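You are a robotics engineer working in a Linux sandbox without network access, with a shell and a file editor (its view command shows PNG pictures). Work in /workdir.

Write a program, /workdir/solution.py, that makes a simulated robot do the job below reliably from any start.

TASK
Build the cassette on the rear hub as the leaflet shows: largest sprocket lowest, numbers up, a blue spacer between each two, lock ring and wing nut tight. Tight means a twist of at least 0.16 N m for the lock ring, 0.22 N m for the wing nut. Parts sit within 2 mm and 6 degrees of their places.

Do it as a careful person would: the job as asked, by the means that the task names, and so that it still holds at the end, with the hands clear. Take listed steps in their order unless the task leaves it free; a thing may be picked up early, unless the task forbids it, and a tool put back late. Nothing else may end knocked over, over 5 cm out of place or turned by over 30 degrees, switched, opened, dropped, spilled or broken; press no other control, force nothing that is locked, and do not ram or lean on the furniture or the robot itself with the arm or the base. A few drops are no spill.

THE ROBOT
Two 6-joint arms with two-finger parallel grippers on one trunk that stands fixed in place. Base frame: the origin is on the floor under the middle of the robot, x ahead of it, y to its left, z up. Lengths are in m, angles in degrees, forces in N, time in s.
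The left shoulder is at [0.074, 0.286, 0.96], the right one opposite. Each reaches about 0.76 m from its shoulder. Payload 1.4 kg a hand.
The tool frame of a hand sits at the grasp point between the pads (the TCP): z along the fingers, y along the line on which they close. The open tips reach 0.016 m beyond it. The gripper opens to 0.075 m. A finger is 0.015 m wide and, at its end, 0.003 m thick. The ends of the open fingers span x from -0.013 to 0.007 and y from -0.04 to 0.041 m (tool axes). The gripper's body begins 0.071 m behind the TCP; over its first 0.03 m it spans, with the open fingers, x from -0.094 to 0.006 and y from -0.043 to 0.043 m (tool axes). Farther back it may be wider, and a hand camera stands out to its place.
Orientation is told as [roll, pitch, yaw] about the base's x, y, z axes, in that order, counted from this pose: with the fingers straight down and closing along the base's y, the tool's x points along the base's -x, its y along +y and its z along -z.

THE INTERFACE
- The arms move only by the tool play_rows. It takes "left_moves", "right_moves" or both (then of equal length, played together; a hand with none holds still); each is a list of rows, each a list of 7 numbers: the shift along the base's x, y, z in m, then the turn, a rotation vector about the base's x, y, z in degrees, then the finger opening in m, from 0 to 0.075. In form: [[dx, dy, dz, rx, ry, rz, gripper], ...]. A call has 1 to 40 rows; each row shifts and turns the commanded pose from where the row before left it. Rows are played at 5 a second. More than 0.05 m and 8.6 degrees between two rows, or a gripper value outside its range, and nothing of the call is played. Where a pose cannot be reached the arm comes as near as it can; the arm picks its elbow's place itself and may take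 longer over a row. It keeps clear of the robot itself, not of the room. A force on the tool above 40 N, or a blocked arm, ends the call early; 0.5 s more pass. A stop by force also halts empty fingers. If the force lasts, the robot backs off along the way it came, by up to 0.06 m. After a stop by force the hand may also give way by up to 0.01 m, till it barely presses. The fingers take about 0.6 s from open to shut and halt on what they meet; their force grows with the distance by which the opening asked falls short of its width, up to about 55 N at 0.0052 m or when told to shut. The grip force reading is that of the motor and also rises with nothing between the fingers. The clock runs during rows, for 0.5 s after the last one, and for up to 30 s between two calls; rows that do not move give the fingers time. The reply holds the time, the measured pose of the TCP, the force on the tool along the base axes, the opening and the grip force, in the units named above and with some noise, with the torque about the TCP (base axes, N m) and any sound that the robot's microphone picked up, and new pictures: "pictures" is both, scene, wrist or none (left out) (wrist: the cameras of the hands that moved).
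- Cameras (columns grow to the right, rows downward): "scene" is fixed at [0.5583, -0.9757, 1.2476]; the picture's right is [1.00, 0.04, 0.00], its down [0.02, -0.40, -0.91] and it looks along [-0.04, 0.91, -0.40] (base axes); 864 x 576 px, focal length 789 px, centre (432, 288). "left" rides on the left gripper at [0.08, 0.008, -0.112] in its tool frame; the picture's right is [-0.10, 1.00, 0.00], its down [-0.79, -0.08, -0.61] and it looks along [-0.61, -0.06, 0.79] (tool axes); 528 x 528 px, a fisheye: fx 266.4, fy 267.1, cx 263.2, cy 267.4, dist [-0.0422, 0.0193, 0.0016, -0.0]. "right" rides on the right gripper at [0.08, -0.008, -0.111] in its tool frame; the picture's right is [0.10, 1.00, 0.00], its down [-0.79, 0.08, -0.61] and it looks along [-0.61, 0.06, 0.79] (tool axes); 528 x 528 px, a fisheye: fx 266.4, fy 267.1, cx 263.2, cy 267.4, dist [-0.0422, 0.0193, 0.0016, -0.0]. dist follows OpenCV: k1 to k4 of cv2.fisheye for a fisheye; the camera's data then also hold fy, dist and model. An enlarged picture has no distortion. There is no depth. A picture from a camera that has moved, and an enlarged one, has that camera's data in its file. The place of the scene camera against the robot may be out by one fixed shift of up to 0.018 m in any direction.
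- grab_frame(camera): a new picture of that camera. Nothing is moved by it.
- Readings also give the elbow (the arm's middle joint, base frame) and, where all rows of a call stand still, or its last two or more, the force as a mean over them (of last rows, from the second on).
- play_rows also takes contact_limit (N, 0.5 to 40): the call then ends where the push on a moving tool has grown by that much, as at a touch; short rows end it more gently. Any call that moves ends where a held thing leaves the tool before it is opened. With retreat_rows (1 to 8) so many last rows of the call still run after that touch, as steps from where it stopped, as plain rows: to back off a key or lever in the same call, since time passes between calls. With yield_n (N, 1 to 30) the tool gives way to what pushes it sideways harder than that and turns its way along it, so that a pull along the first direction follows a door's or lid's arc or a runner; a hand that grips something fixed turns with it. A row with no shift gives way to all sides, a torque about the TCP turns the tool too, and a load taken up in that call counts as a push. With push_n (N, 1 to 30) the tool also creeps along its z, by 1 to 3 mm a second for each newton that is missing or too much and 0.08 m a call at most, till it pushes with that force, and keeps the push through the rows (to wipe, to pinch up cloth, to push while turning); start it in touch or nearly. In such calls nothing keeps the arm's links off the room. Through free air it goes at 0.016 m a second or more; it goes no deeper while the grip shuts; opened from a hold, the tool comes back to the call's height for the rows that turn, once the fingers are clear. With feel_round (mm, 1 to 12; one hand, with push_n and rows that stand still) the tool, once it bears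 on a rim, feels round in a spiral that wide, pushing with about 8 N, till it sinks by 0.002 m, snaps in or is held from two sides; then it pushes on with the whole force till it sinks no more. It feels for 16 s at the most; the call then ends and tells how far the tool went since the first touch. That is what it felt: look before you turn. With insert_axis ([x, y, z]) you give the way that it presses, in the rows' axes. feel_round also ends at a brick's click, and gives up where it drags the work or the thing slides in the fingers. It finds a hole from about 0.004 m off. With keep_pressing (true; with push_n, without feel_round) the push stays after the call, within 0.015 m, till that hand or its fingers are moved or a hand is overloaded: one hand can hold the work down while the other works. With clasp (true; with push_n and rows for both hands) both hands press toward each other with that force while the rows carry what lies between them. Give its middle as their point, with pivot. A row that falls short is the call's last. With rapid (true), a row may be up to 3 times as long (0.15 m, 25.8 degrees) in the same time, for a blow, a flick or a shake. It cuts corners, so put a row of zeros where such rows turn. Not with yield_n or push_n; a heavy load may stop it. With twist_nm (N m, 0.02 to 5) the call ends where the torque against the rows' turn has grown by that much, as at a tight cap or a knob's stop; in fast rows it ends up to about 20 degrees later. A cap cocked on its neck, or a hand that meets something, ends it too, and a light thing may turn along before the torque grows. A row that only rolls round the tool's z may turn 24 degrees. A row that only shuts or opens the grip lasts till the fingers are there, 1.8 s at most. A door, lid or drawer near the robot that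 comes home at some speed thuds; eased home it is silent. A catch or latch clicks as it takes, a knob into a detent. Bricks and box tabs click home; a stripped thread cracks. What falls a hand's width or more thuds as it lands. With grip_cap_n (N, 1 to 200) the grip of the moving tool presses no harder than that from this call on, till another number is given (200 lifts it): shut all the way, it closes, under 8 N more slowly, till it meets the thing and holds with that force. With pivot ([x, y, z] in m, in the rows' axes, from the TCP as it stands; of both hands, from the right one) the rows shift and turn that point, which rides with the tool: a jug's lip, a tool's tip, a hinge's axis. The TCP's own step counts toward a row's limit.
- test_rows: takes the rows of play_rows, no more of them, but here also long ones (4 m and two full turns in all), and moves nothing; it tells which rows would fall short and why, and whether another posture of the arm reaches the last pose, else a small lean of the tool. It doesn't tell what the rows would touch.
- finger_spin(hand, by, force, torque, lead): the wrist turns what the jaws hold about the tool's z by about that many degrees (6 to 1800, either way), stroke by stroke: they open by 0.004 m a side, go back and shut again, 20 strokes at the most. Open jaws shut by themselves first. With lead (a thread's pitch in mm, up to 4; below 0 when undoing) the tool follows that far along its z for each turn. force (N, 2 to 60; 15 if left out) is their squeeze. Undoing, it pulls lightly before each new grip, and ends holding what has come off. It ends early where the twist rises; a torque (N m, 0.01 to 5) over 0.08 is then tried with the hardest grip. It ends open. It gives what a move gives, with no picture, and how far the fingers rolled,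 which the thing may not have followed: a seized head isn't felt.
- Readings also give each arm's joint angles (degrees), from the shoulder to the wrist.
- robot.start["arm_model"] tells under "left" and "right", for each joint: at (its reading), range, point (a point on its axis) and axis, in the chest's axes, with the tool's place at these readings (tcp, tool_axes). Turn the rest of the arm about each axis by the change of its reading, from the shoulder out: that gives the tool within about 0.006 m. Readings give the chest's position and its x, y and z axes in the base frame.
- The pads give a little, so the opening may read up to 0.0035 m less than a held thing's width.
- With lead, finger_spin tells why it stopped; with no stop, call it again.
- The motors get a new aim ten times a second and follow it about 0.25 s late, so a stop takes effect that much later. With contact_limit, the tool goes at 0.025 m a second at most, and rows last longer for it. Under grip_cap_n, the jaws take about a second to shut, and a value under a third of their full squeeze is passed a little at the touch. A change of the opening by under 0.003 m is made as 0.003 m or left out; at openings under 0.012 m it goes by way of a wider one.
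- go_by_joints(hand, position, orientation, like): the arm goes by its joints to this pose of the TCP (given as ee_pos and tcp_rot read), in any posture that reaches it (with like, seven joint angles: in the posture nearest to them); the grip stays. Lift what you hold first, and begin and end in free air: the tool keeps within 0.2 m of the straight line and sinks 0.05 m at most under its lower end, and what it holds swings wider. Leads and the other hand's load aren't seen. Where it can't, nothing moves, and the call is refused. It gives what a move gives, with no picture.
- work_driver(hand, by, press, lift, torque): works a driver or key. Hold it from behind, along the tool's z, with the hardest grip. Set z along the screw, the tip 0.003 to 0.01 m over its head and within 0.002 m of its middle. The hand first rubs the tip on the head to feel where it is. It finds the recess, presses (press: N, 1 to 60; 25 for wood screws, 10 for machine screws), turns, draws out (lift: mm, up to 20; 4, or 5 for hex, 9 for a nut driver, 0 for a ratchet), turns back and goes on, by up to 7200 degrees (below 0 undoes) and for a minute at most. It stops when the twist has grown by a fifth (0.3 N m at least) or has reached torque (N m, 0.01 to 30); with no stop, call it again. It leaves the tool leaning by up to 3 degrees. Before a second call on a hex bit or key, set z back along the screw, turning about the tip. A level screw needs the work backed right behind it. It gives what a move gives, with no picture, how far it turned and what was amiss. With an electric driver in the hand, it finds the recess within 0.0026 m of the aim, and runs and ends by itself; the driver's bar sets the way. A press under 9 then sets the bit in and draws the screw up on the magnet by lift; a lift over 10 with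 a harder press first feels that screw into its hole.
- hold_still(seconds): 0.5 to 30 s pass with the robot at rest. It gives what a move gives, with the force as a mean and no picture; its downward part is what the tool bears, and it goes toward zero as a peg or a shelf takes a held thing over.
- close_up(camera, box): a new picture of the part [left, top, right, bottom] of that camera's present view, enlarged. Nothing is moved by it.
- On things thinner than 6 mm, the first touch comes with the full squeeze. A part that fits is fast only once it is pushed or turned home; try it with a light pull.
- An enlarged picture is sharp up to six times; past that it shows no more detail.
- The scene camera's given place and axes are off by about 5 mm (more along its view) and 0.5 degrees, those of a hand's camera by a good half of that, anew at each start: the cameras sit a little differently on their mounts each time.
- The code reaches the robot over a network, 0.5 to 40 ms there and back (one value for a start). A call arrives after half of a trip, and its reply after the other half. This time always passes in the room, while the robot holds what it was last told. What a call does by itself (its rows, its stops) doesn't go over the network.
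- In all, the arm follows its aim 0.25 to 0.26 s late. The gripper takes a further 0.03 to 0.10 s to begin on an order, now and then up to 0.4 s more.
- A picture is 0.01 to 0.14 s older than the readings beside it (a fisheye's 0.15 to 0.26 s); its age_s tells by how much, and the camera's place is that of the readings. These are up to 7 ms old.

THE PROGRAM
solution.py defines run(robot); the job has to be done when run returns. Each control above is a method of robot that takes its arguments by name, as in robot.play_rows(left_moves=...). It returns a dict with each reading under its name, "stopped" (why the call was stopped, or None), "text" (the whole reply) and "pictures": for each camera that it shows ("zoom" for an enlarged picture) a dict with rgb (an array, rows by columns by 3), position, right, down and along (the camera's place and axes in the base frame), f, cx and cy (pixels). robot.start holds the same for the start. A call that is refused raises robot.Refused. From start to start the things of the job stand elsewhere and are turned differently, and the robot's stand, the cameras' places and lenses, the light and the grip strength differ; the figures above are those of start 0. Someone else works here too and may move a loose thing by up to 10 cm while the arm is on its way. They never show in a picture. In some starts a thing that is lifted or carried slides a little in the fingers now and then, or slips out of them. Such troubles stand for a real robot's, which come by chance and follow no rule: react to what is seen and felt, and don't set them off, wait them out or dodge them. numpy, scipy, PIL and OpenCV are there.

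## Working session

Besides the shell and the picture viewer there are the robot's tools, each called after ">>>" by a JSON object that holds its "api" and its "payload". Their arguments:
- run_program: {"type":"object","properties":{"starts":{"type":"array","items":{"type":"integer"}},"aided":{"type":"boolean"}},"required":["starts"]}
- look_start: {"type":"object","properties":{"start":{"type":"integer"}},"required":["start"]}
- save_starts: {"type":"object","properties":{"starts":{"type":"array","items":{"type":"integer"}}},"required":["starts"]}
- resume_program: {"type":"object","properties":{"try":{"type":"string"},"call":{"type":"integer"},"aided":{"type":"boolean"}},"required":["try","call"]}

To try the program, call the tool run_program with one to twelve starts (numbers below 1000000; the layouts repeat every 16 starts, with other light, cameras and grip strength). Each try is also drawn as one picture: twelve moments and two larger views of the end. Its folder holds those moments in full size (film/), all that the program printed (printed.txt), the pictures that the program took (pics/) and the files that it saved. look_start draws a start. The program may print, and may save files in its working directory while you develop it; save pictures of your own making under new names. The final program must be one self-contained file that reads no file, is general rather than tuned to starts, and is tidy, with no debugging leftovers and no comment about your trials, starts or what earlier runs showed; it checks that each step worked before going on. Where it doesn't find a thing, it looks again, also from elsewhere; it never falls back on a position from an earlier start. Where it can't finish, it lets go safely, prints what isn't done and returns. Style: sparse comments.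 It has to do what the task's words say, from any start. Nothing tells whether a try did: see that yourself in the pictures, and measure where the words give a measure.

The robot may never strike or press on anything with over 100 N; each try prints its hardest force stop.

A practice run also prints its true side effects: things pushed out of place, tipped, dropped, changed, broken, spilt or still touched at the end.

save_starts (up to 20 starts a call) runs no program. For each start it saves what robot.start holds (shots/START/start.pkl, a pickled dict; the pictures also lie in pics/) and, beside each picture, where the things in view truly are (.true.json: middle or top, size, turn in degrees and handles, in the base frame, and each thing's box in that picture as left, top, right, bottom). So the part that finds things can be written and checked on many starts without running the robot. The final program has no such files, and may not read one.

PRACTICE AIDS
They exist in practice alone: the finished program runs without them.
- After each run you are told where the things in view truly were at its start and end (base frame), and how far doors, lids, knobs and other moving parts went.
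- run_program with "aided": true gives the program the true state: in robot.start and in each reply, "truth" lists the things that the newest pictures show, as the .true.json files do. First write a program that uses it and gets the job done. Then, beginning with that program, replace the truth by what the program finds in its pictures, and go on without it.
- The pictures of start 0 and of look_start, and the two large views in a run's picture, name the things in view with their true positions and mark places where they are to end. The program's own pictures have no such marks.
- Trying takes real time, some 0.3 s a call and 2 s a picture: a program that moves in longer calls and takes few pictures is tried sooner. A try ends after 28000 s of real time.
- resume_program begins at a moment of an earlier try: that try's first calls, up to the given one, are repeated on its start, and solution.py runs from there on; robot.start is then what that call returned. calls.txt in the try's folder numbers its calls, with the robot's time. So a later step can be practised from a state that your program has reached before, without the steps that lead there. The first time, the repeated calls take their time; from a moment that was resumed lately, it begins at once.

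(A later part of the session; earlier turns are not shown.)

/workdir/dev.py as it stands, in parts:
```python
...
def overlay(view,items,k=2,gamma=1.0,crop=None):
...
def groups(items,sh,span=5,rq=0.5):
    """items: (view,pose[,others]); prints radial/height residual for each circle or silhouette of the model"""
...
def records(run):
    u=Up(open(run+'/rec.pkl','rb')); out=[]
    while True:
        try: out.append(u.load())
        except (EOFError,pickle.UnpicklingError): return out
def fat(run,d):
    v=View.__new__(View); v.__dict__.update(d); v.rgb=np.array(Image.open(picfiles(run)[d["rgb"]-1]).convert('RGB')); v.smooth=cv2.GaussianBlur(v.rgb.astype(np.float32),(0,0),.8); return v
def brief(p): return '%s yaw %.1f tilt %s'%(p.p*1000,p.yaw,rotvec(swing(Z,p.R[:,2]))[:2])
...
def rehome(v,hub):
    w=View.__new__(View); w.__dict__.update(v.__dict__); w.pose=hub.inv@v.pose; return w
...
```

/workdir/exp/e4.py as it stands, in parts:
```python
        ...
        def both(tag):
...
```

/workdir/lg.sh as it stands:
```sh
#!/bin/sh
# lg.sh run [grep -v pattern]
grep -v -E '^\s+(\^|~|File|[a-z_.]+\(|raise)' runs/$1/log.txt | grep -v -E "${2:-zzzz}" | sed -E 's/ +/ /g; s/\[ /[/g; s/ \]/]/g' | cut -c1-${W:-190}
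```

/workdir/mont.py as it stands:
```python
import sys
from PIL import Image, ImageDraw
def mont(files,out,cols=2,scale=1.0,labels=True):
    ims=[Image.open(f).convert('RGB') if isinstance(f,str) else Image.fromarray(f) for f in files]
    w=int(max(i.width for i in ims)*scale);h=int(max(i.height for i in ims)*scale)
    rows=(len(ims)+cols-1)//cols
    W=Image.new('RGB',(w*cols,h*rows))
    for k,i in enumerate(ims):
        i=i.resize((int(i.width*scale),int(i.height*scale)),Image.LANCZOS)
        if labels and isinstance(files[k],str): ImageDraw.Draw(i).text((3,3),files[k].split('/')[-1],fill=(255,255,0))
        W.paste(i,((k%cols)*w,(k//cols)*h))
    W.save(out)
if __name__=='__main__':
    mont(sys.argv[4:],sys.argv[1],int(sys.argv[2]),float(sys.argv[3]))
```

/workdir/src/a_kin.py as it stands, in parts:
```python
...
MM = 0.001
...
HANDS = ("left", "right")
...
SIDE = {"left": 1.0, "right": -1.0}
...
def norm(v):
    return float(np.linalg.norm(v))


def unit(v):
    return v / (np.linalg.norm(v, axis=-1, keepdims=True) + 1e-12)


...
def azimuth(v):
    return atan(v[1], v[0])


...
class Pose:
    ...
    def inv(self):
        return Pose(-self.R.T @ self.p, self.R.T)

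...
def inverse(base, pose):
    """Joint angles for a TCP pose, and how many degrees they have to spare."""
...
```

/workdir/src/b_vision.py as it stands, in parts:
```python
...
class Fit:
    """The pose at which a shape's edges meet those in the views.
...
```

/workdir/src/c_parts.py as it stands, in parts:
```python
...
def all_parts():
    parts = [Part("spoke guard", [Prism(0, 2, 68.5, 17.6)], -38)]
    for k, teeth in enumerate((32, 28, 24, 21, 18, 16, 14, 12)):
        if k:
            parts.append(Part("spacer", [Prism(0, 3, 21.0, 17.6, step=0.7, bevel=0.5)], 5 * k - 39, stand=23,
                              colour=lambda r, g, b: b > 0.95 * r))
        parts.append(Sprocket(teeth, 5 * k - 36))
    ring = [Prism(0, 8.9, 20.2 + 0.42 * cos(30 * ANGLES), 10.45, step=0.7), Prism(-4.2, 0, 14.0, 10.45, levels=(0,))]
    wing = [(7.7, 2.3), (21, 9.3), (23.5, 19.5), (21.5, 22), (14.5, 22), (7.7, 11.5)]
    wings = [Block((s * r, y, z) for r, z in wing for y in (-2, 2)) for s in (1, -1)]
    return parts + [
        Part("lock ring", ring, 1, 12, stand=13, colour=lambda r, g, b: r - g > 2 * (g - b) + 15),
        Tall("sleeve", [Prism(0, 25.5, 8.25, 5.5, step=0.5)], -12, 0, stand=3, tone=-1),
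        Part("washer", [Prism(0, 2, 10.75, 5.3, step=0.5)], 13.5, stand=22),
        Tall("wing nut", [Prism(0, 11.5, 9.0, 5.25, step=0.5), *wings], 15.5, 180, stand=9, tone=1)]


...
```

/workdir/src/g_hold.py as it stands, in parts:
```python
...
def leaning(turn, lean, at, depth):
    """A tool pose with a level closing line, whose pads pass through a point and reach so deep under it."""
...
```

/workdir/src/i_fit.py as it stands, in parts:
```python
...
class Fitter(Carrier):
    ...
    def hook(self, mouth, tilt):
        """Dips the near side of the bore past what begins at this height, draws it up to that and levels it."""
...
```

```bash
cd /workdir && W=200 ./lg.sh 030_start7 'settle' | sed -E 's/ slip \[.*//'
```

```text
[p2 390.6s] RING 0.92 [0. 0.05 1.21] yaw 1.5 tilt [-0.17 -0.16] hubyaw -91.0
[p2 395.6s] cmd 3 lag 0.8 [0.08 0.27 0.04] [-2.4 -0.2 0.] w 38.9
[p2 398.2s] cmd 6 lag 0.8 [-0.05 0.07 0.02] [-2. 0.7 0.8] w 38.6
[p2 400.6s] cmd 10 lag 2.4 [-0.06 -0.1 0.24] [-1.8 0.4 0.3] w 38.3
[p2 403.1s] cmd 15 lag 2.7 [0.11 0.22 0.27] [1.2 0. -0.3] w 38.3
[p2 405.5s] cmd 20 lag 4.1 [0.1 0.09 0.52] [-1.8 0.1 -0.5] w 38.3
[p3 406.2s] RING 0.90 [-0.03 0.03 1.21] yaw -3.8 tilt [-0.15 -0.11] hubyaw -91.5
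[p3 409.2s] cmd 25 lag 3.5 [0.15 0.13 0.51] [0.6 0.4 -0.9] w 38.9
[p3 411.7s] cmd 30 lag 3.4 [0.09 0.02 0.47] [-1.4 1.3 0.2] w 39.1
[p3 414.1s] cmd 35 lag 0.6 [0. 0.05 0.08] [0.6 0.8 -0.5] w 37.7
[p3 417.1s] cmd 40 lag 1.0 [-0.01 0.1 0.17] [0.2 1.1 0.5] w 36.2
[p4 417.8s] RING 0.92 [-0. 0.08 1.17] yaw 8.2 tilt [-0.22 -0.] hubyaw -91.4
[p4 420.5s] STOPPED play_rows stopped in row 4 (left hand): the held thing left the tool; the commanded pose is now the measured one
[p4 421.7s] cmd 50 lag 0.6 [-0.01 -0.09 -0.01] [0. 0.3 -0.1] w 0.0
[p4 424.1s] cmd 60 lag 0.2 [0.07 -0.02 0.03] [0.8 0.8 -1.2] w 0.0
[p5 424.8s] RING 0.94 [-0. 0.03 1.25] yaw 8.3 tilt [-0.19 -0.] hubyaw -91.4
[p5 427.8s] cmd 70 lag 0.2 [0.03 0.05 0.03] [2.6 0.7 -0.6] w 0.0
[p5 430.3s] cmd 80 lag 0.1 [-0.04 -0.14 -0.04] [2.6 -0.4 0.3] w 0.0
[p6 431.0s] RING 0.89 [0.02 0.05 1.2] yaw -3.7 tilt [-0.15 0.08] hubyaw -91.3
[p6 434.2s] ===== sleeve left lean 0 yaw 280
[p8 442.9s] close 0.79 [0.26 -0.38 0.53] yaw -0.0 tilt [0.51 -0.59]
[p9 449.9s] held 0.62 [0.17 0.59 0.74] yaw -0.0 tilt [-0.32 1.43] w 16.2 corner [-5.52 -4.59 13.6]
[p10 457.9s] own 0.79 0.86 [0.29 -3.43 43.9] yaw -80.4 tilt [-0.94 -0.88]
[p10 457.9s] CK 215 sleeve
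[p11 469.1s] own 0.83 0.85 [-0.09 0.17 21.84] yaw -79.9 tilt [0.05 0.64]
[p12 471.6s] own 0.69 0.80 [0.04 0.33 4.76] yaw -79.9 tilt [-0.04 0.99]
[p13 474.9s] seated? 0.75 [1.21 -1.87 -11.59] yaw -80.0 tilt [-0.57 -0.31] seat -12.0
[p14 482.5s] seated? 0.70 [1.21 -0.43 -11.48] yaw -80.0 tilt [-1.13 0.11] seat -12.0
[p14 482.5s] ===== washer left lean 0 yaw 10
[p16 489.5s] close 0.65 [0.75 0.61 0.23] yaw 0.0 tilt [1.36 -0.51]
[p17 496.5s] held 0.71 [0.91 -0.21 0.84] yaw -0.1 tilt [1.65 -0.26] w 20.9 corner [-3.73 4.34 -2.61]
[p18 500.9s] own 0.67 0.78 [1.49 -1.13 44.51] yaw 10.2 tilt [-1.97 -2.9]
[p18 500.9s] CK 250 washer
[p19 510.4s] own 0.65 0.82 [-0.6 0.18 23.14] yaw 9.8 tilt [-0.8 0.72]
[p20 512.9s] own 0.62 0.79 [-0.58 0.41 17.45] yaw 10.2 tilt [-0.9 -2.62]
[p21 516.0s] seated? 0.68 [0.29 -0.34 15.76] yaw 10.0 tilt [0.34 -0.14] seat 13.5
[p22 523.4s] seated? 0.68 [0.15 0.12 16.64] yaw 10.0 tilt [-1.76 -0.5] seat 13.5
```

```bash
cd /workdir && cat >> dev.py <<'EOF'
def pairs(run,ks,where='seated'):
    R=[r for r in records(run) if r['tag']=='locate' and r['where'].startswith(where)]; out=[]
    for k in ks:
        a=[r for r in R if r['views'][0]['rgb']==k]; hub=[r for r in a if len(r['shape'].solids)>len(r['shape'].bodies)][-1]; own=[r for r in a if len(r['shape'].solids)==len(r['shape'].bodies)][-1]
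        out.append((rehome(fat(run,own['views'][0]),hub['pose']),hub['pose'].inv@own['pose'],[(hub['shape'],Pose())]))
    rays=[unit(p.p-v.pose.p) for v,p,_ in out]; I=[np.eye(3)-np.outer(r,r) for r in rays]; t=np.linalg.solve(sum(I),sum(i@o[1].p for i,o in zip(I,out)))
    print('tri',t*1e3,'scale',[round(norm(t-v.pose.p)/norm(q.p-v.pose.p),3) for v,q,_ in out],'miss %.2f'%(norm(I[0]@(out[0][1].p-t))*1e3))
    return out,Pose(t,out[0][1].R)
EOF
cat > /tmp/f.py <<'EOF'
from dev import *
run='runs/030_start7'; P=all_parts(); ims=[]
for ks,part in(((13,14),P[17]),((21,22),P[18])):
    out,pose=pairs(run,ks); V=[o[0] for o in out]; sh=part.shape
    f=Fit(V,sh,pose,[2*MM]*3+[2,2,.01],out[0][2],spans=(8,5,3,2)); print(f.score,brief(f.pose),f.swell)
    groups([(v,f.pose,out[0][2]) for v in V],sh,span=8,rq=.5)
    ims+=[overlay(v,[(sh,f.pose,out[0][2])],3,.6,390) for v in V]
mont(ims,'/tmp/m.png',4,1)
EOF
python3 - < /tmp/f.py
```

```text
tri [ 0.24 -0.92 -8.6 ] scale [0.984, 0.986] miss 0.08
0.7023554980667711 [-0.16 -0.89 -8.58] yaw -80.0 tilt [-0.27  0.33] 0.26336695460170295
(np.float64(25.5), 5.5) n 74 seen 0.73 dr 0.06 dz 0.21
(np.float64(25.5), 8.0) n 168 seen 0.58 dr 0.06 dz -0.11
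(999, 8.0) n 100 seen 0.72 dr 0.04 dz -0.00
tri [-0.05  0.06 17.  ] scale [0.992, 0.998] miss 0.06
0.605288202523569 [ 0.    0.13 17.01] yaw 10.0 tilt [1.64 0.53] -0.48075499175591485
(np.float64(0.0), 5.5) n 18 seen 0.50 dr 0.09 dz 0.19
(np.float64(0.0), 10.5) n 83 seen 0.64 dr 0.20 dz 0.69
(np.float64(0.0), 11.0) n 38 seen 0.66 dr 0.17 dz 0.60
(np.float64(2.0), 5.5) n 80 seen 0.14 dr 0.15 dz -0.26
(np.float64(2.0), 10.5) n 184 seen 0.76 dr 0.03 dz -0.22
(np.float64(2.0), 11.0) n 86 seen 0.77 dr 0.03 dz -0.20
```

View /tmp/m.png

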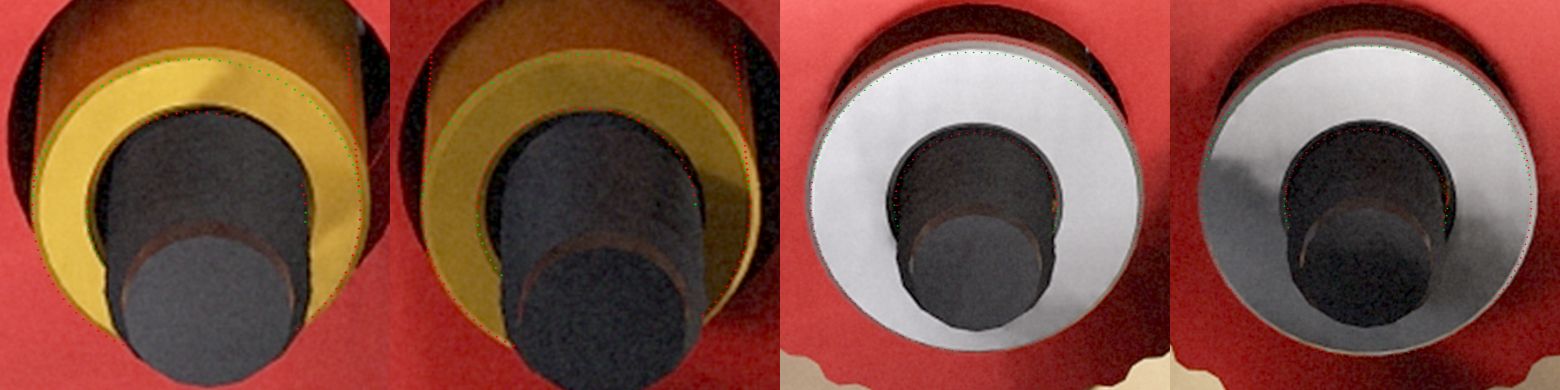

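```bash
cd /workdir && sed -i 's/Tall("sleeve", \[Prism(0, 25.5, 8.25, 5.5, step=0.5)\], -12,/Tall("sleeve", [Prism(0, 25.5, 8.3, 5.5, step=0.5, bevel=0.25)], -8.5,/; s/Prism(0, 2, 10.75, 5.3, step=0.5)\], 13.5,/Prism(0, 2, 10.9, 5.45, step=0.5, bevel=0.3)], 17,/; s/\*wings\], 15.5, 180/*wings], 19, 180/; s/Part("lock ring", ring, 1, 12/Part("lock ring", ring, 1.3, 12/' src/c_parts.py
cat > /tmp/f.py <<'EOF'
from dev import *
part=all_parts()[16]
for hub in((.544,0),(.54,.05),(.49,.2),(.49,.15),(.44,.15),(.575,.15),(.39,.15),(.49,.1),(.49,.05)):
    line=[]
    for name in HANDS:
        base=np.array([.06,.3*SIDE[name],.96]); p=np.array([*hub,.895]); br=azimuth(p-base); row=[]
        for lean in (0,10,20,30,40,50,60):
            ok=np.array([inverse(base,Pose(p)@leaning(br+a,lean,0*Z,2*MM))[1]>3 for a in range(-180,181,5)])
            runs=np.diff(np.r_[0,ok,0].astype(int)); s,e=np.where(runs==1)[0],np.where(runs==-1)[0]
            row.append(int((e-s-1).max()*5) if len(s) else 0)
        line.append(row)
    print(hub,line)
EOF
python3 - < /tmp/f.py
```

```text
(0.544, 0) [[0, 0, 0, 30, 100, 120, 130], [0, 0, 0, 30, 100, 120, 130]]
(0.54, 0.05) [[0, 0, 0, 90, 120, 130, 140], [0, 0, 0, 0, 70, 100, 110]]
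(0.49, 0.2) [[110, 230, 210, 190, 180, 170, 160], [0, 0, 0, 0, 0, 30, 70]]
(0.49, 0.15) [[70, 230, 200, 180, 170, 170, 160], [0, 0, 0, 0, 0, 80, 100]]
(0.44, 0.15) [[240, 230, 220, 210, 190, 180, 160], [0, 0, 0, 0, 80, 100, 120]]
(0.575, 0.15) [[0, 0, 0, 100, 130, 130, 140], [0, 0, 0, 0, 0, 0, 50]]
(0.39, 0.15) [[240, 230, 220, 200, 190, 180, 160], [0, 0, 0, 60, 110, 120, 130]]
(0.49, 0.1) [[35, 210, 180, 170, 170, 160, 160], [0, 0, 0, 0, 80, 100, 120]]
(0.49, 0.05) [[5, 0, 140, 150, 160, 160, 150], [0, 0, 0, 70, 110, 120, 130]]
```

```bash
cd /workdir && ls && wc -l src/*.py && cat mk.sh devhead.py lg.sh
```

```text
cal0.py
cal1.py
dev.py
devhead.py
exp
geo0.py
kin.py
lg.sh
lib0.py
mk.sh
mont.py
pics
runs
shots
show.py
solution.py
src
start0
t1.py
t10.py
t2.py
t3.py
t4.py
t5.py
t6.py
t7.py
t8.py
t9.py
vis0.py
  155 src/a_kin.py
  329 src/b_vision.py
  184 src/c_parts.py
  157 src/d_arm.py
   67 src/e_room.py
  135 src/f_bench.py
   50 src/g_hold.py
  180 src/h_job.py
   47 src/i_fit.py
 1304 total
#!/bin/sh
# mk.sh exp.py [checkpoint file] : build an experiment solution
cd /workdir; cat src/[a-x]_*.py devhead.py "$1" > solution.py
[ -n "$2" ] && echo "CK = '$(base64 -w0 $2)'" >> solution.py
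python3 -c "import ast;ast.parse(open('solution.py').read())"


# ---- dev helpers
import pickle, io, sys, base64, zlib, time, traceback
np.set_printoptions(precision=2, suppress=True, linewidth=200)
_log = open('log.txt', 'w'); _pics = {}; _keepalive = []
class Counting:
    def __init__(self, robot): self.__dict__.update(r=robot, n=0, k=0, clock=0, start=robot.start, Refused=robot.Refused, last=None)
    def __getattr__(self, name):
        f = getattr(self.r, name)
        def call(**k):
            self.n += 1; r = f(**k); self.clock = r.get('clock', self.clock); self.last = r
            for p in (r.get('pictures') or {}).values(): self.k += 1; _pics[id(p['rgb'])] = (self.k, p['rgb'])
            for old in list(_pics)[:-30]: del _pics[old]
            if r.get('stopped'): log('   STOPPED', name, r['stopped'])
            if 'ound' in r.get('text', '') and 'sound' in r.get('text', '').lower(): log('   SOUND', [l for l in r['text'].split('\n') if 'sound' in l.lower()])
            return r
        return call
ROBOT = None
def log(*a): print('[p%d %.1fs]' % (ROBOT.k, ROBOT.clock) if ROBOT else '', *a, file=_log, flush=True)
def brief(p): return '%s yaw %.1f tilt %s' % (p.p * 1000, p.yaw, rotvec(swing(Z, p.R[:, 2]))[:2])
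class Pk(pickle.Pickler):
    def persistent_id(self, o):
        if isinstance(o, type) and globals().get(o.__name__) is o: return ('cls', o.__name__)
        if isinstance(o, Counting): return ('robot', 0)
        if isinstance(o, np.ndarray) and o.ndim == 3 and o.dtype == np.uint8: return ('pic', _pics.get(id(o), (0,))[0])
_recf = open('rec.pkl', 'wb'); _rec = Pk(_recf)
def record(tag, **k):
    d = dict(tag=tag, n=ROBOT.n, **k); _rec.dump(d); _recf.flush()
_locate = locate
def locate(views, shape, guess, *a, **k):
    f = _locate(views, shape, guess, *a, **k)
    fr = sys._getframe(1); record('locate', where=fr.f_code.co_name + '<' + fr.f_back.f_code.co_name, views=[slim(v) for v in views], shape=shape, guess=guess, a=a, k=k, pose=f.pose, score=f.score)
    return f
def slim(v):
    d = dict(v.__dict__); d['rgb'] = _pics.get(id(v.rgb), (0,))[0]; d.pop('smooth'); return d
def dev_start(robot):
    global ROBOT
    ROBOT = Counting(robot); return ROBOT
def true_pose(robot, name):
    t = [t for t in robot.start['truth'] if name in t['name']][0]
    return flat([*t['centre'][:2], t['foot_top_z'][0]], t['yaw'])
def state(b):
    for p in b.parts: log('   ', p.name, brief(p.pose) if p.pose is not None else None)
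    log('    hub', brief(b.hub) if b.hub is not None else None, [a.offset[3:] for a in b.arms.values()])
def dump_state(b, name='state.pkl'):
    d = dict(parts=[None if p.pose is None else (p.pose.p, p.pose.R) for p in b.parts], hub=None if b.hub is None else (b.hub.p, b.hub.R), built=len(b.built),
             arms={n: dict(base=a.base, offset=a.offset, tilt_info=a.tilt_info, tilt_sum=a.tilt_sum, mount=(a.mount.p, a.mount.R), given=(a.given_mount.p, a.given_mount.R), mount_score=a.mount_score,
                           lens={k: v for k, v in a.lens.items() if k != 'rgb'}, read=(a.read.p, a.read.R), aim=(a.aim.p, a.aim.R), opening=a.opening, width=a.width) for n, a in b.arms.items()}, n=ROBOT.n)
    pickle.dump(d, open(name, 'wb'))
DEV_EYE = False
class Ck(pickle.Pickler):
    def persistent_id(self, o):
        if isinstance(o, type) and globals().get(o.__name__) is o: return ('cls', o.__name__)
        if isinstance(o, Counting): return ('robot', 0)
        if isinstance(o, Part): return ('part', self.parts.index(o))
        if isinstance(o, np.ndarray) and o.ndim == 3 and o.dtype == np.uint8: return ('zeros', o.shape)
def checkpoint(b, tag):
    f = io.BytesIO(); p = Ck(f); p.parts = b.parts
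    p.dump((b.__dict__, [(q.pose, q.seat) for q in b.parts], ROBOT.n))
    open('ck_%d_%s.pkl' % (ROBOT.n, tag.replace(' ', '')), 'wb').write(f.getvalue()); log('CK', ROBOT.n, tag)
def restore(cls, data=None):
    parts = all_parts()
    class U(pickle.Unpickler):
        def persistent_load(self, k): return {'cls': lambda: globals()[k[1]], 'robot': lambda: ROBOT, 'part': lambda: parts[k[1]], 'zeros': lambda: np.zeros(k[1], np.uint8)}[k[0]]()
    d, ps, n = U(io.BytesIO(data or base64.b64decode(CK))).load()
    b = cls.__new__(cls); b.__dict__.update(d)
    for q, (pose, seat) in zip(parts, ps): q.pose, q.seat = pose, seat
    if ROBOT: ROBOT.n = n; ROBOT.k = int('zoom' in (ROBOT.start.get('pictures') or {})); ROBOT.clock = ROBOT.start.get('clock', 0)
    return b
CK = None
#!/bin/sh
# lg.sh run [grep -v pattern]
grep -v -E '^\s+(\^|~|File|[a-z_.]+\(|raise)' runs/$1/log.txt | grep -v -E "${2:-zzzz}" | sed -E 's/ +/ /g; s/\[ /[/g; s/ \]/]/g' | cut -c1-${W:-190}
```

```bash
cd /workdir && cat src/a_kin.py src/d_arm.py
```

```text
"""Builds the cassette on the rear hub. Lengths are in metres, angles in degrees."""
import itertools

import cv2
import numpy as np
from scipy.spatial import ConvexHull
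from scipy.spatial.distance import cdist

MM = 0.001
X, Y, Z = np.eye(3)
HANDS = ("left", "right")
OTHER = {"left": "right", "right": "left"}
SIDE = {"left": 1.0, "right": -1.0}


class Failed(Exception):
    """A step did not work."""


# ---------------------------------------------------------------- geometry

def norm(v):
    return float(np.linalg.norm(v))


def unit(v):
    return v / (np.linalg.norm(v, axis=-1, keepdims=True) + 1e-12)


def sin(a):
    return np.sin(np.radians(a))


def cos(a):
    return np.cos(np.radians(a))


def atan(y, x):
    return np.degrees(np.arctan2(y, x))


def wrap(a, period=360.0):
    return (a + period / 2) % period - period / 2


def heading(a):
    return np.stack([cos(a), sin(a), 0.0 * np.asarray(a)], -1)


def azimuth(v):
    return atan(v[1], v[0])


def rot(v):
    return cv2.Rodrigues(np.radians(np.asarray(v, float)))[0]


def rotvec(m):
    v = np.array([m[2, 1] - m[1, 2], m[0, 2] - m[2, 0], m[1, 0] - m[0, 1]]) / 2
    angle = atan(norm(v), (np.trace(m) - 1) / 2)
    return unit(v) * angle if angle < 170 else np.degrees(cv2.Rodrigues(m)[0].ravel())


def swing(a, b):
    """The shortest turn that brings direction a to direction b."""
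    c = np.cross(a, b)
    return rot(unit(c) * atan(norm(c), a @ b))


class Pose:
    def __init__(self, p=(0.0, 0.0, 0.0), R=None):
        self.p = np.array(p, float)
        self.R = np.eye(3) if R is None else np.array(R, float)

    def __matmul__(self, other):
        if isinstance(other, Pose):
            return Pose(self.p + self.R @ other.p, self.R @ other.R)
        return np.asarray(other) @ self.R.T + self.p

    @property
    def inv(self):
        return Pose(-self.R.T @ self.p, self.R.T)

    @property
    def yaw(self):
        return azimuth(swing(self.R[:, 2], Z) @ self.R[:, 0])

    @property
    def tilt(self):
        return atan(norm(self.R[:2, 2]), self.R[2, 2])

    def shifted(self, d):
        return Pose(self.p + d, self.R)

    def turned(self, v, about=None):
        m = rot(v)
        about = self.p if about is None else about
        return Pose(about + m @ (self.p - about), m @ self.R)


def flat(p, yaw=0.0):
    return Pose(p, rot(Z * yaw))


RING = heading(np.arange(0, 360, 45))
DOWN = np.diag([-1.0, 1.0, -1.0])


def attitude(bearing, lean, roll=0.0):
    """Tool axes: fingers leaning forward from straight down, toward a bearing."""
    return rot(Z * bearing) @ rot(-Y * lean) @ DOWN @ rot(Z * roll)


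# ---------------------------------------------------------------- the arm's joints

UPPER, FORE, FORE_RISE, LINK, SHOULDER_OUT = 0.264, 0.2523, 13.76, 0.074, 0.02
WRIST = np.array([-0.044, 0.0, -0.1663])
LOW = np.array([-140.0, -88, 14, -88, -80, -118])
HIGH = np.array([140.0, 118, 175, 88, 80, 118])
STIFFNESS = np.array([80.0, 80, 80, 30, 12, 12])


def forward(base, q):
    """TCP pose, and the shoulder, elbow and two wrist points."""
    out, fore, pitch = heading(q[0]), FORE_RISE + 90 - q[1] - q[2], q[1] + q[2] + q[3] - 90
    shoulder = base + SHOULDER_OUT * out
    elbow = shoulder + UPPER * (sin(q[1]) * out + cos(q[1]) * Z)
    bend = elbow + FORE * (cos(fore) * out + sin(fore) * Z)
    wrist = bend + LINK * (cos(pitch) * out - sin(pitch) * Z)
    R = attitude(q[0], 90 - pitch) @ rot(-X * q[4]) @ rot(Z * q[5])
    return Pose(wrist - R @ WRIST, R), np.array([shoulder, elbow, bend, wrist])


def inverse(base, pose):
    """Joint angles for a TCP pose, and how many degrees they have to spare."""
    w = pose @ WRIST - base
    bearing = azimuth(w)
    out, along = heading(bearing), pose.R[:, 2]
    pitch = atan(-along[2], along @ out)
    r = norm(w[:2]) - SHOULDER_OUT - LINK * cos(pitch)
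    h = w[2] + LINK * sin(pitch)
    c = (r * r + h * h - UPPER ** 2 - FORE ** 2) / (2 * UPPER * FORE)
    knee = np.degrees(np.arccos(np.clip(c, -1, 1)))
    lift = atan(r, h) - atan(FORE * sin(knee), UPPER + FORE * cos(knee))
    m = attitude(bearing, 90 - pitch).T @ pose.R
    q = np.array([bearing, lift, knee + FORE_RISE, pitch - lift - knee - FORE_RISE + 90,
                  atan(m[1, 2], m[2, 2]), atan(-m[0, 1], m[0, 0])])
    return q, min((q - LOW).min(), (HIGH - q).min(), (knee - 20) / 2 - 200 * max(0, c - 1))


def bent(base, pose, force):
    """Where to send the TCP so that, held at this pose, it exerts this force."""
    q = inverse(base, pose)[0]
    levers = np.array([forward(base, q + d)[0].p - forward(base, q - d)[0].p for d in np.eye(6)]) / np.radians(2)
    return forward(base, q + np.degrees(levers @ force / STIFFNESS))[0]


# ---------------------------------------------------------------- an arm and its camera

OPEN = 0.075


def between(a, b, t):
    return Pose(a.p + t * (b.p - a.p), rot(t * rotvec(b.R @ a.R.T)) @ a.R)


def step(a, b):
    return np.r_[b.p - a.p, rotvec(b.R @ a.R.T)]


class Arm:
    """Poses are those of the TCP, their axes corrected by how far the wrist stands from its readings."""

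    def __init__(self, robot, name):
        start = robot.start
        self.robot, self.name, self.lens = robot, name, start["pictures"][name]
        self.base = start["chest position"] + np.array([0.06, 0.3 * SIDE[name], 0]) @ start["chest axes"]
        self.offset, self.tilt_info, self.tilt_sum = np.zeros(6), np.zeros((3, 3)), np.zeros(3)
        self.note(start)
        self.opening, self.still, self.aim, self.load = min(self.width, OPEN), True, self.read, np.zeros((0, 3))
        self.mount = self.given_mount = self.read.inv @ camera_pose(self.lens)
        self.mount_score = 0.3

    def note(self, reply):
        roll, pitch, yaw = reply[self.name + "_tcp_rot"]
        self.read = Pose(reply[self.name + "_ee_pos"], rot(Z * yaw) @ rot(Y * pitch) @ rot(X * roll) @ DOWN)
        self.width, self.stopped, self.text = reply[self.name + "_width"], reply["stopped"], reply["text"]
        self.force, self.torque = (np.array(reply[f"{self.name}_wrist_{k}"]) for k in ("force", "torque"))

    def joints(self, pose):
        return inverse(self.base, pose)[0]

    def corrected(self, pose, sign=1):
        q = self.joints(pose)
        return Pose(pose.p, forward(self.base, q + sign * self.offset)[0].R @ forward(self.base, q)[0].R.T @ pose.R)

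    @property
    def pose(self):
        return self.corrected(self.read)

    @property
    def target(self):
        """Where it was last sent: where it would be if nothing held it back."""
        return self.corrected(self.aim)

    def play(self, rows, **options):
        rows, self.still = [[*map(float, row), float(self.opening)] for row in rows], False
        for k in range(0, len(rows), 40):
            self.note(self.robot.play_rows(**{self.name + "_moves": rows[k:k + 40]}, **options))
            if self.stopped:
                self.aim = self.read
                return False
        return True

    def follow(self, path, pace=1.0, **options):
        """Goes along close-lying poses, gently at both ends."""
        path = [self.aim] + [self.corrected(pose, -1) for pose in path]
        self.aim = path[-1]
        steps = np.array([step(a, b) for a, b in zip(path, path[1:])])
        cost = np.maximum(np.linalg.norm(steps[:, :3], axis=1) / 0.032, np.linalg.norm(steps[:, 3:], axis=1) / 5.5)
        run = np.r_[0, np.cumsum(cost / pace + 1e-9)]
        t = np.linspace(0, 1, int(np.ceil(run[-1])) + 1)
        at = np.interp(run[-1] * (t - 0.4 * sin(360 * t) / (2 * np.pi)), run, np.arange(len(path)))
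        poses = [between(path[int(k)], path[min(int(k) + 1, len(path) - 1)], k % 1) for k in at]
        return self.play([step(a, b) for a, b in zip(poses, poses[1:])], **options)

    def glide(self, goal, pace=0.5, **options):
        return self.follow([goal], pace, **options)

    def trace(self, path, **options):
        """Takes one row for each pose."""
        path = [self.aim] + [self.corrected(pose, -1) for pose in path]
        self.aim = path[-1]
        return self.play([step(a, b) for a, b in zip(path, path[1:])], **options)

    def rest_aim(self):
        if norm(self.read.p - self.aim.p) > 8 * MM:
            self.rest()
            self.aim = self.read

    def rest(self):
        for _ in range(4):
            if self.still:
                return
            before = self.read
            self.play(np.zeros((1, 6)))
            self.still = norm(self.read.p - before.p) < 0.25 * MM

    def settle(self, goal, across=1.5 * MM, along=2.0 * MM, tries=5):
        """Makes up for sag; each try begins with a small hop, which frees the joints."""
        if norm(goal.p - self.target.p) > 5 * MM or norm(step(self.target, goal)[3:]) > 3:
            self.glide(goal)
        self.aim = self.corrected(goal, -1)
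        q = self.joints(self.aim)
        hop = self.joints(self.aim.shifted(5 * MM * Z)) - q
        hop = np.where(abs(hop) < 0.6, np.copysign([0.3, 0.3, 0.6, 0.6, 0.6, 0.6], hop), hop)
        path = [forward(self.base, q + share * hop)[0] for share in (0, 1, 1, 0.6, 0.3, 0.1, 0, 0)]
        rows = np.array([step(a, b) for a, b in zip(path, path[1:])])
        for k in range(tries + 1):
            miss = step(self.read, self.aim)
            if norm(miss[:2]) < across and abs(miss[2]) < along and norm(miss[3:]) < 0.8:
                return True
            if norm(miss[:3]) > 0.03 or norm(miss[3:]) > 8:
                raise Failed(f"the {self.name} arm is held up")
            if k < tries:
                self.play(rows + np.eye(len(rows))[:, :1] * miss * (0.6 if k else 0.9))
                log('      settle', k, step(self.read, self.aim) * [1000, 1000, 1000, 1, 1, 1])
        return False

    def grip(self, opening, force=200):
        self.opening = float(np.clip(opening, 0, OPEN))
        self.play(np.zeros((2, 6)), grip_cap_n=force)

    def view(self, picture):
        self.read = camera_pose(picture) @ self.given_mount.inv
        return View(picture, self.pose @ self.mount)

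    def close_up(self, points, margin):
        """An enlarged picture of these points with a margin round them."""
        self.rest()
        wide, points = View(self.lens, self.pose @ self.mount), np.atleast_2d(points)
        px, middle = wide.project(points), (points.min(0) + points.max(0)) / 2
        half = max(44, np.ptp(px, axis=0).max() / 2 + margin / wide.pixel_size(middle))
        half = int(np.clip(half * (unit(middle - wide.pose.p) @ wide.pose.R[:, 2]), 25, 130))
        middle = np.clip(np.rint((px.min(0) + px.max(0)) / 2), half, np.array(wide.rgb.shape[1::-1]) - half)
        box = [int(v) for v in (*(middle - half), *(middle + half))]
        return self.view(self.robot.close_up(camera=self.name, box=box)["pictures"]["zoom"])

    def blind(self):
        """What its hand hides."""
        return hand_shape(self.width), self.pose

    def calibrate(self):
        """Finds out from the fingertips how the camera sits on the hand."""
        self.grip(0.04)
        view = self.close_up(self.pose @ np.array([[0.005, 0.024, 0.008], [0.005, -0.024, 0.008]]), 0.01)
        shape, pose = self.blind()
        start = search(view, shape, [pose], 0.009)[0][1]
        fit = Fit([view], shape, pose, [0.005] * 3 + [0.02] * 3, spans=(5, 3, 2, 2), start=start)
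        if fit.score > self.mount_score:
            self.mount, self.mount_score = fit.pose.inv @ view.pose, fit.score
        self.grip(OPEN)

    def learn_tilt(self, thing, doubt):
        """Takes a thing seen from the present pose as level, to within so many degrees."""
        q, pose = self.joints(self.pose), self.pose
        axes = np.array([rotvec(forward(self.base, q + d)[0].R @ pose.R.T) for d in np.eye(6)[3:]]).T[:2]
        turn = rotvec(swing(thing.R[:, 2], Z))[:2] + axes @ self.offset[3:]
        self.tilt_info = 0.85 * self.tilt_info + axes.T @ axes / doubt ** 2
        self.tilt_sum = 0.85 * self.tilt_sum + axes.T @ turn / doubt ** 2
        self.offset[3:] = np.linalg.solve(self.tilt_info + np.eye(3) / 2.0 ** 2, self.tilt_sum)
        return self.pose @ pose.inv @ thing
```

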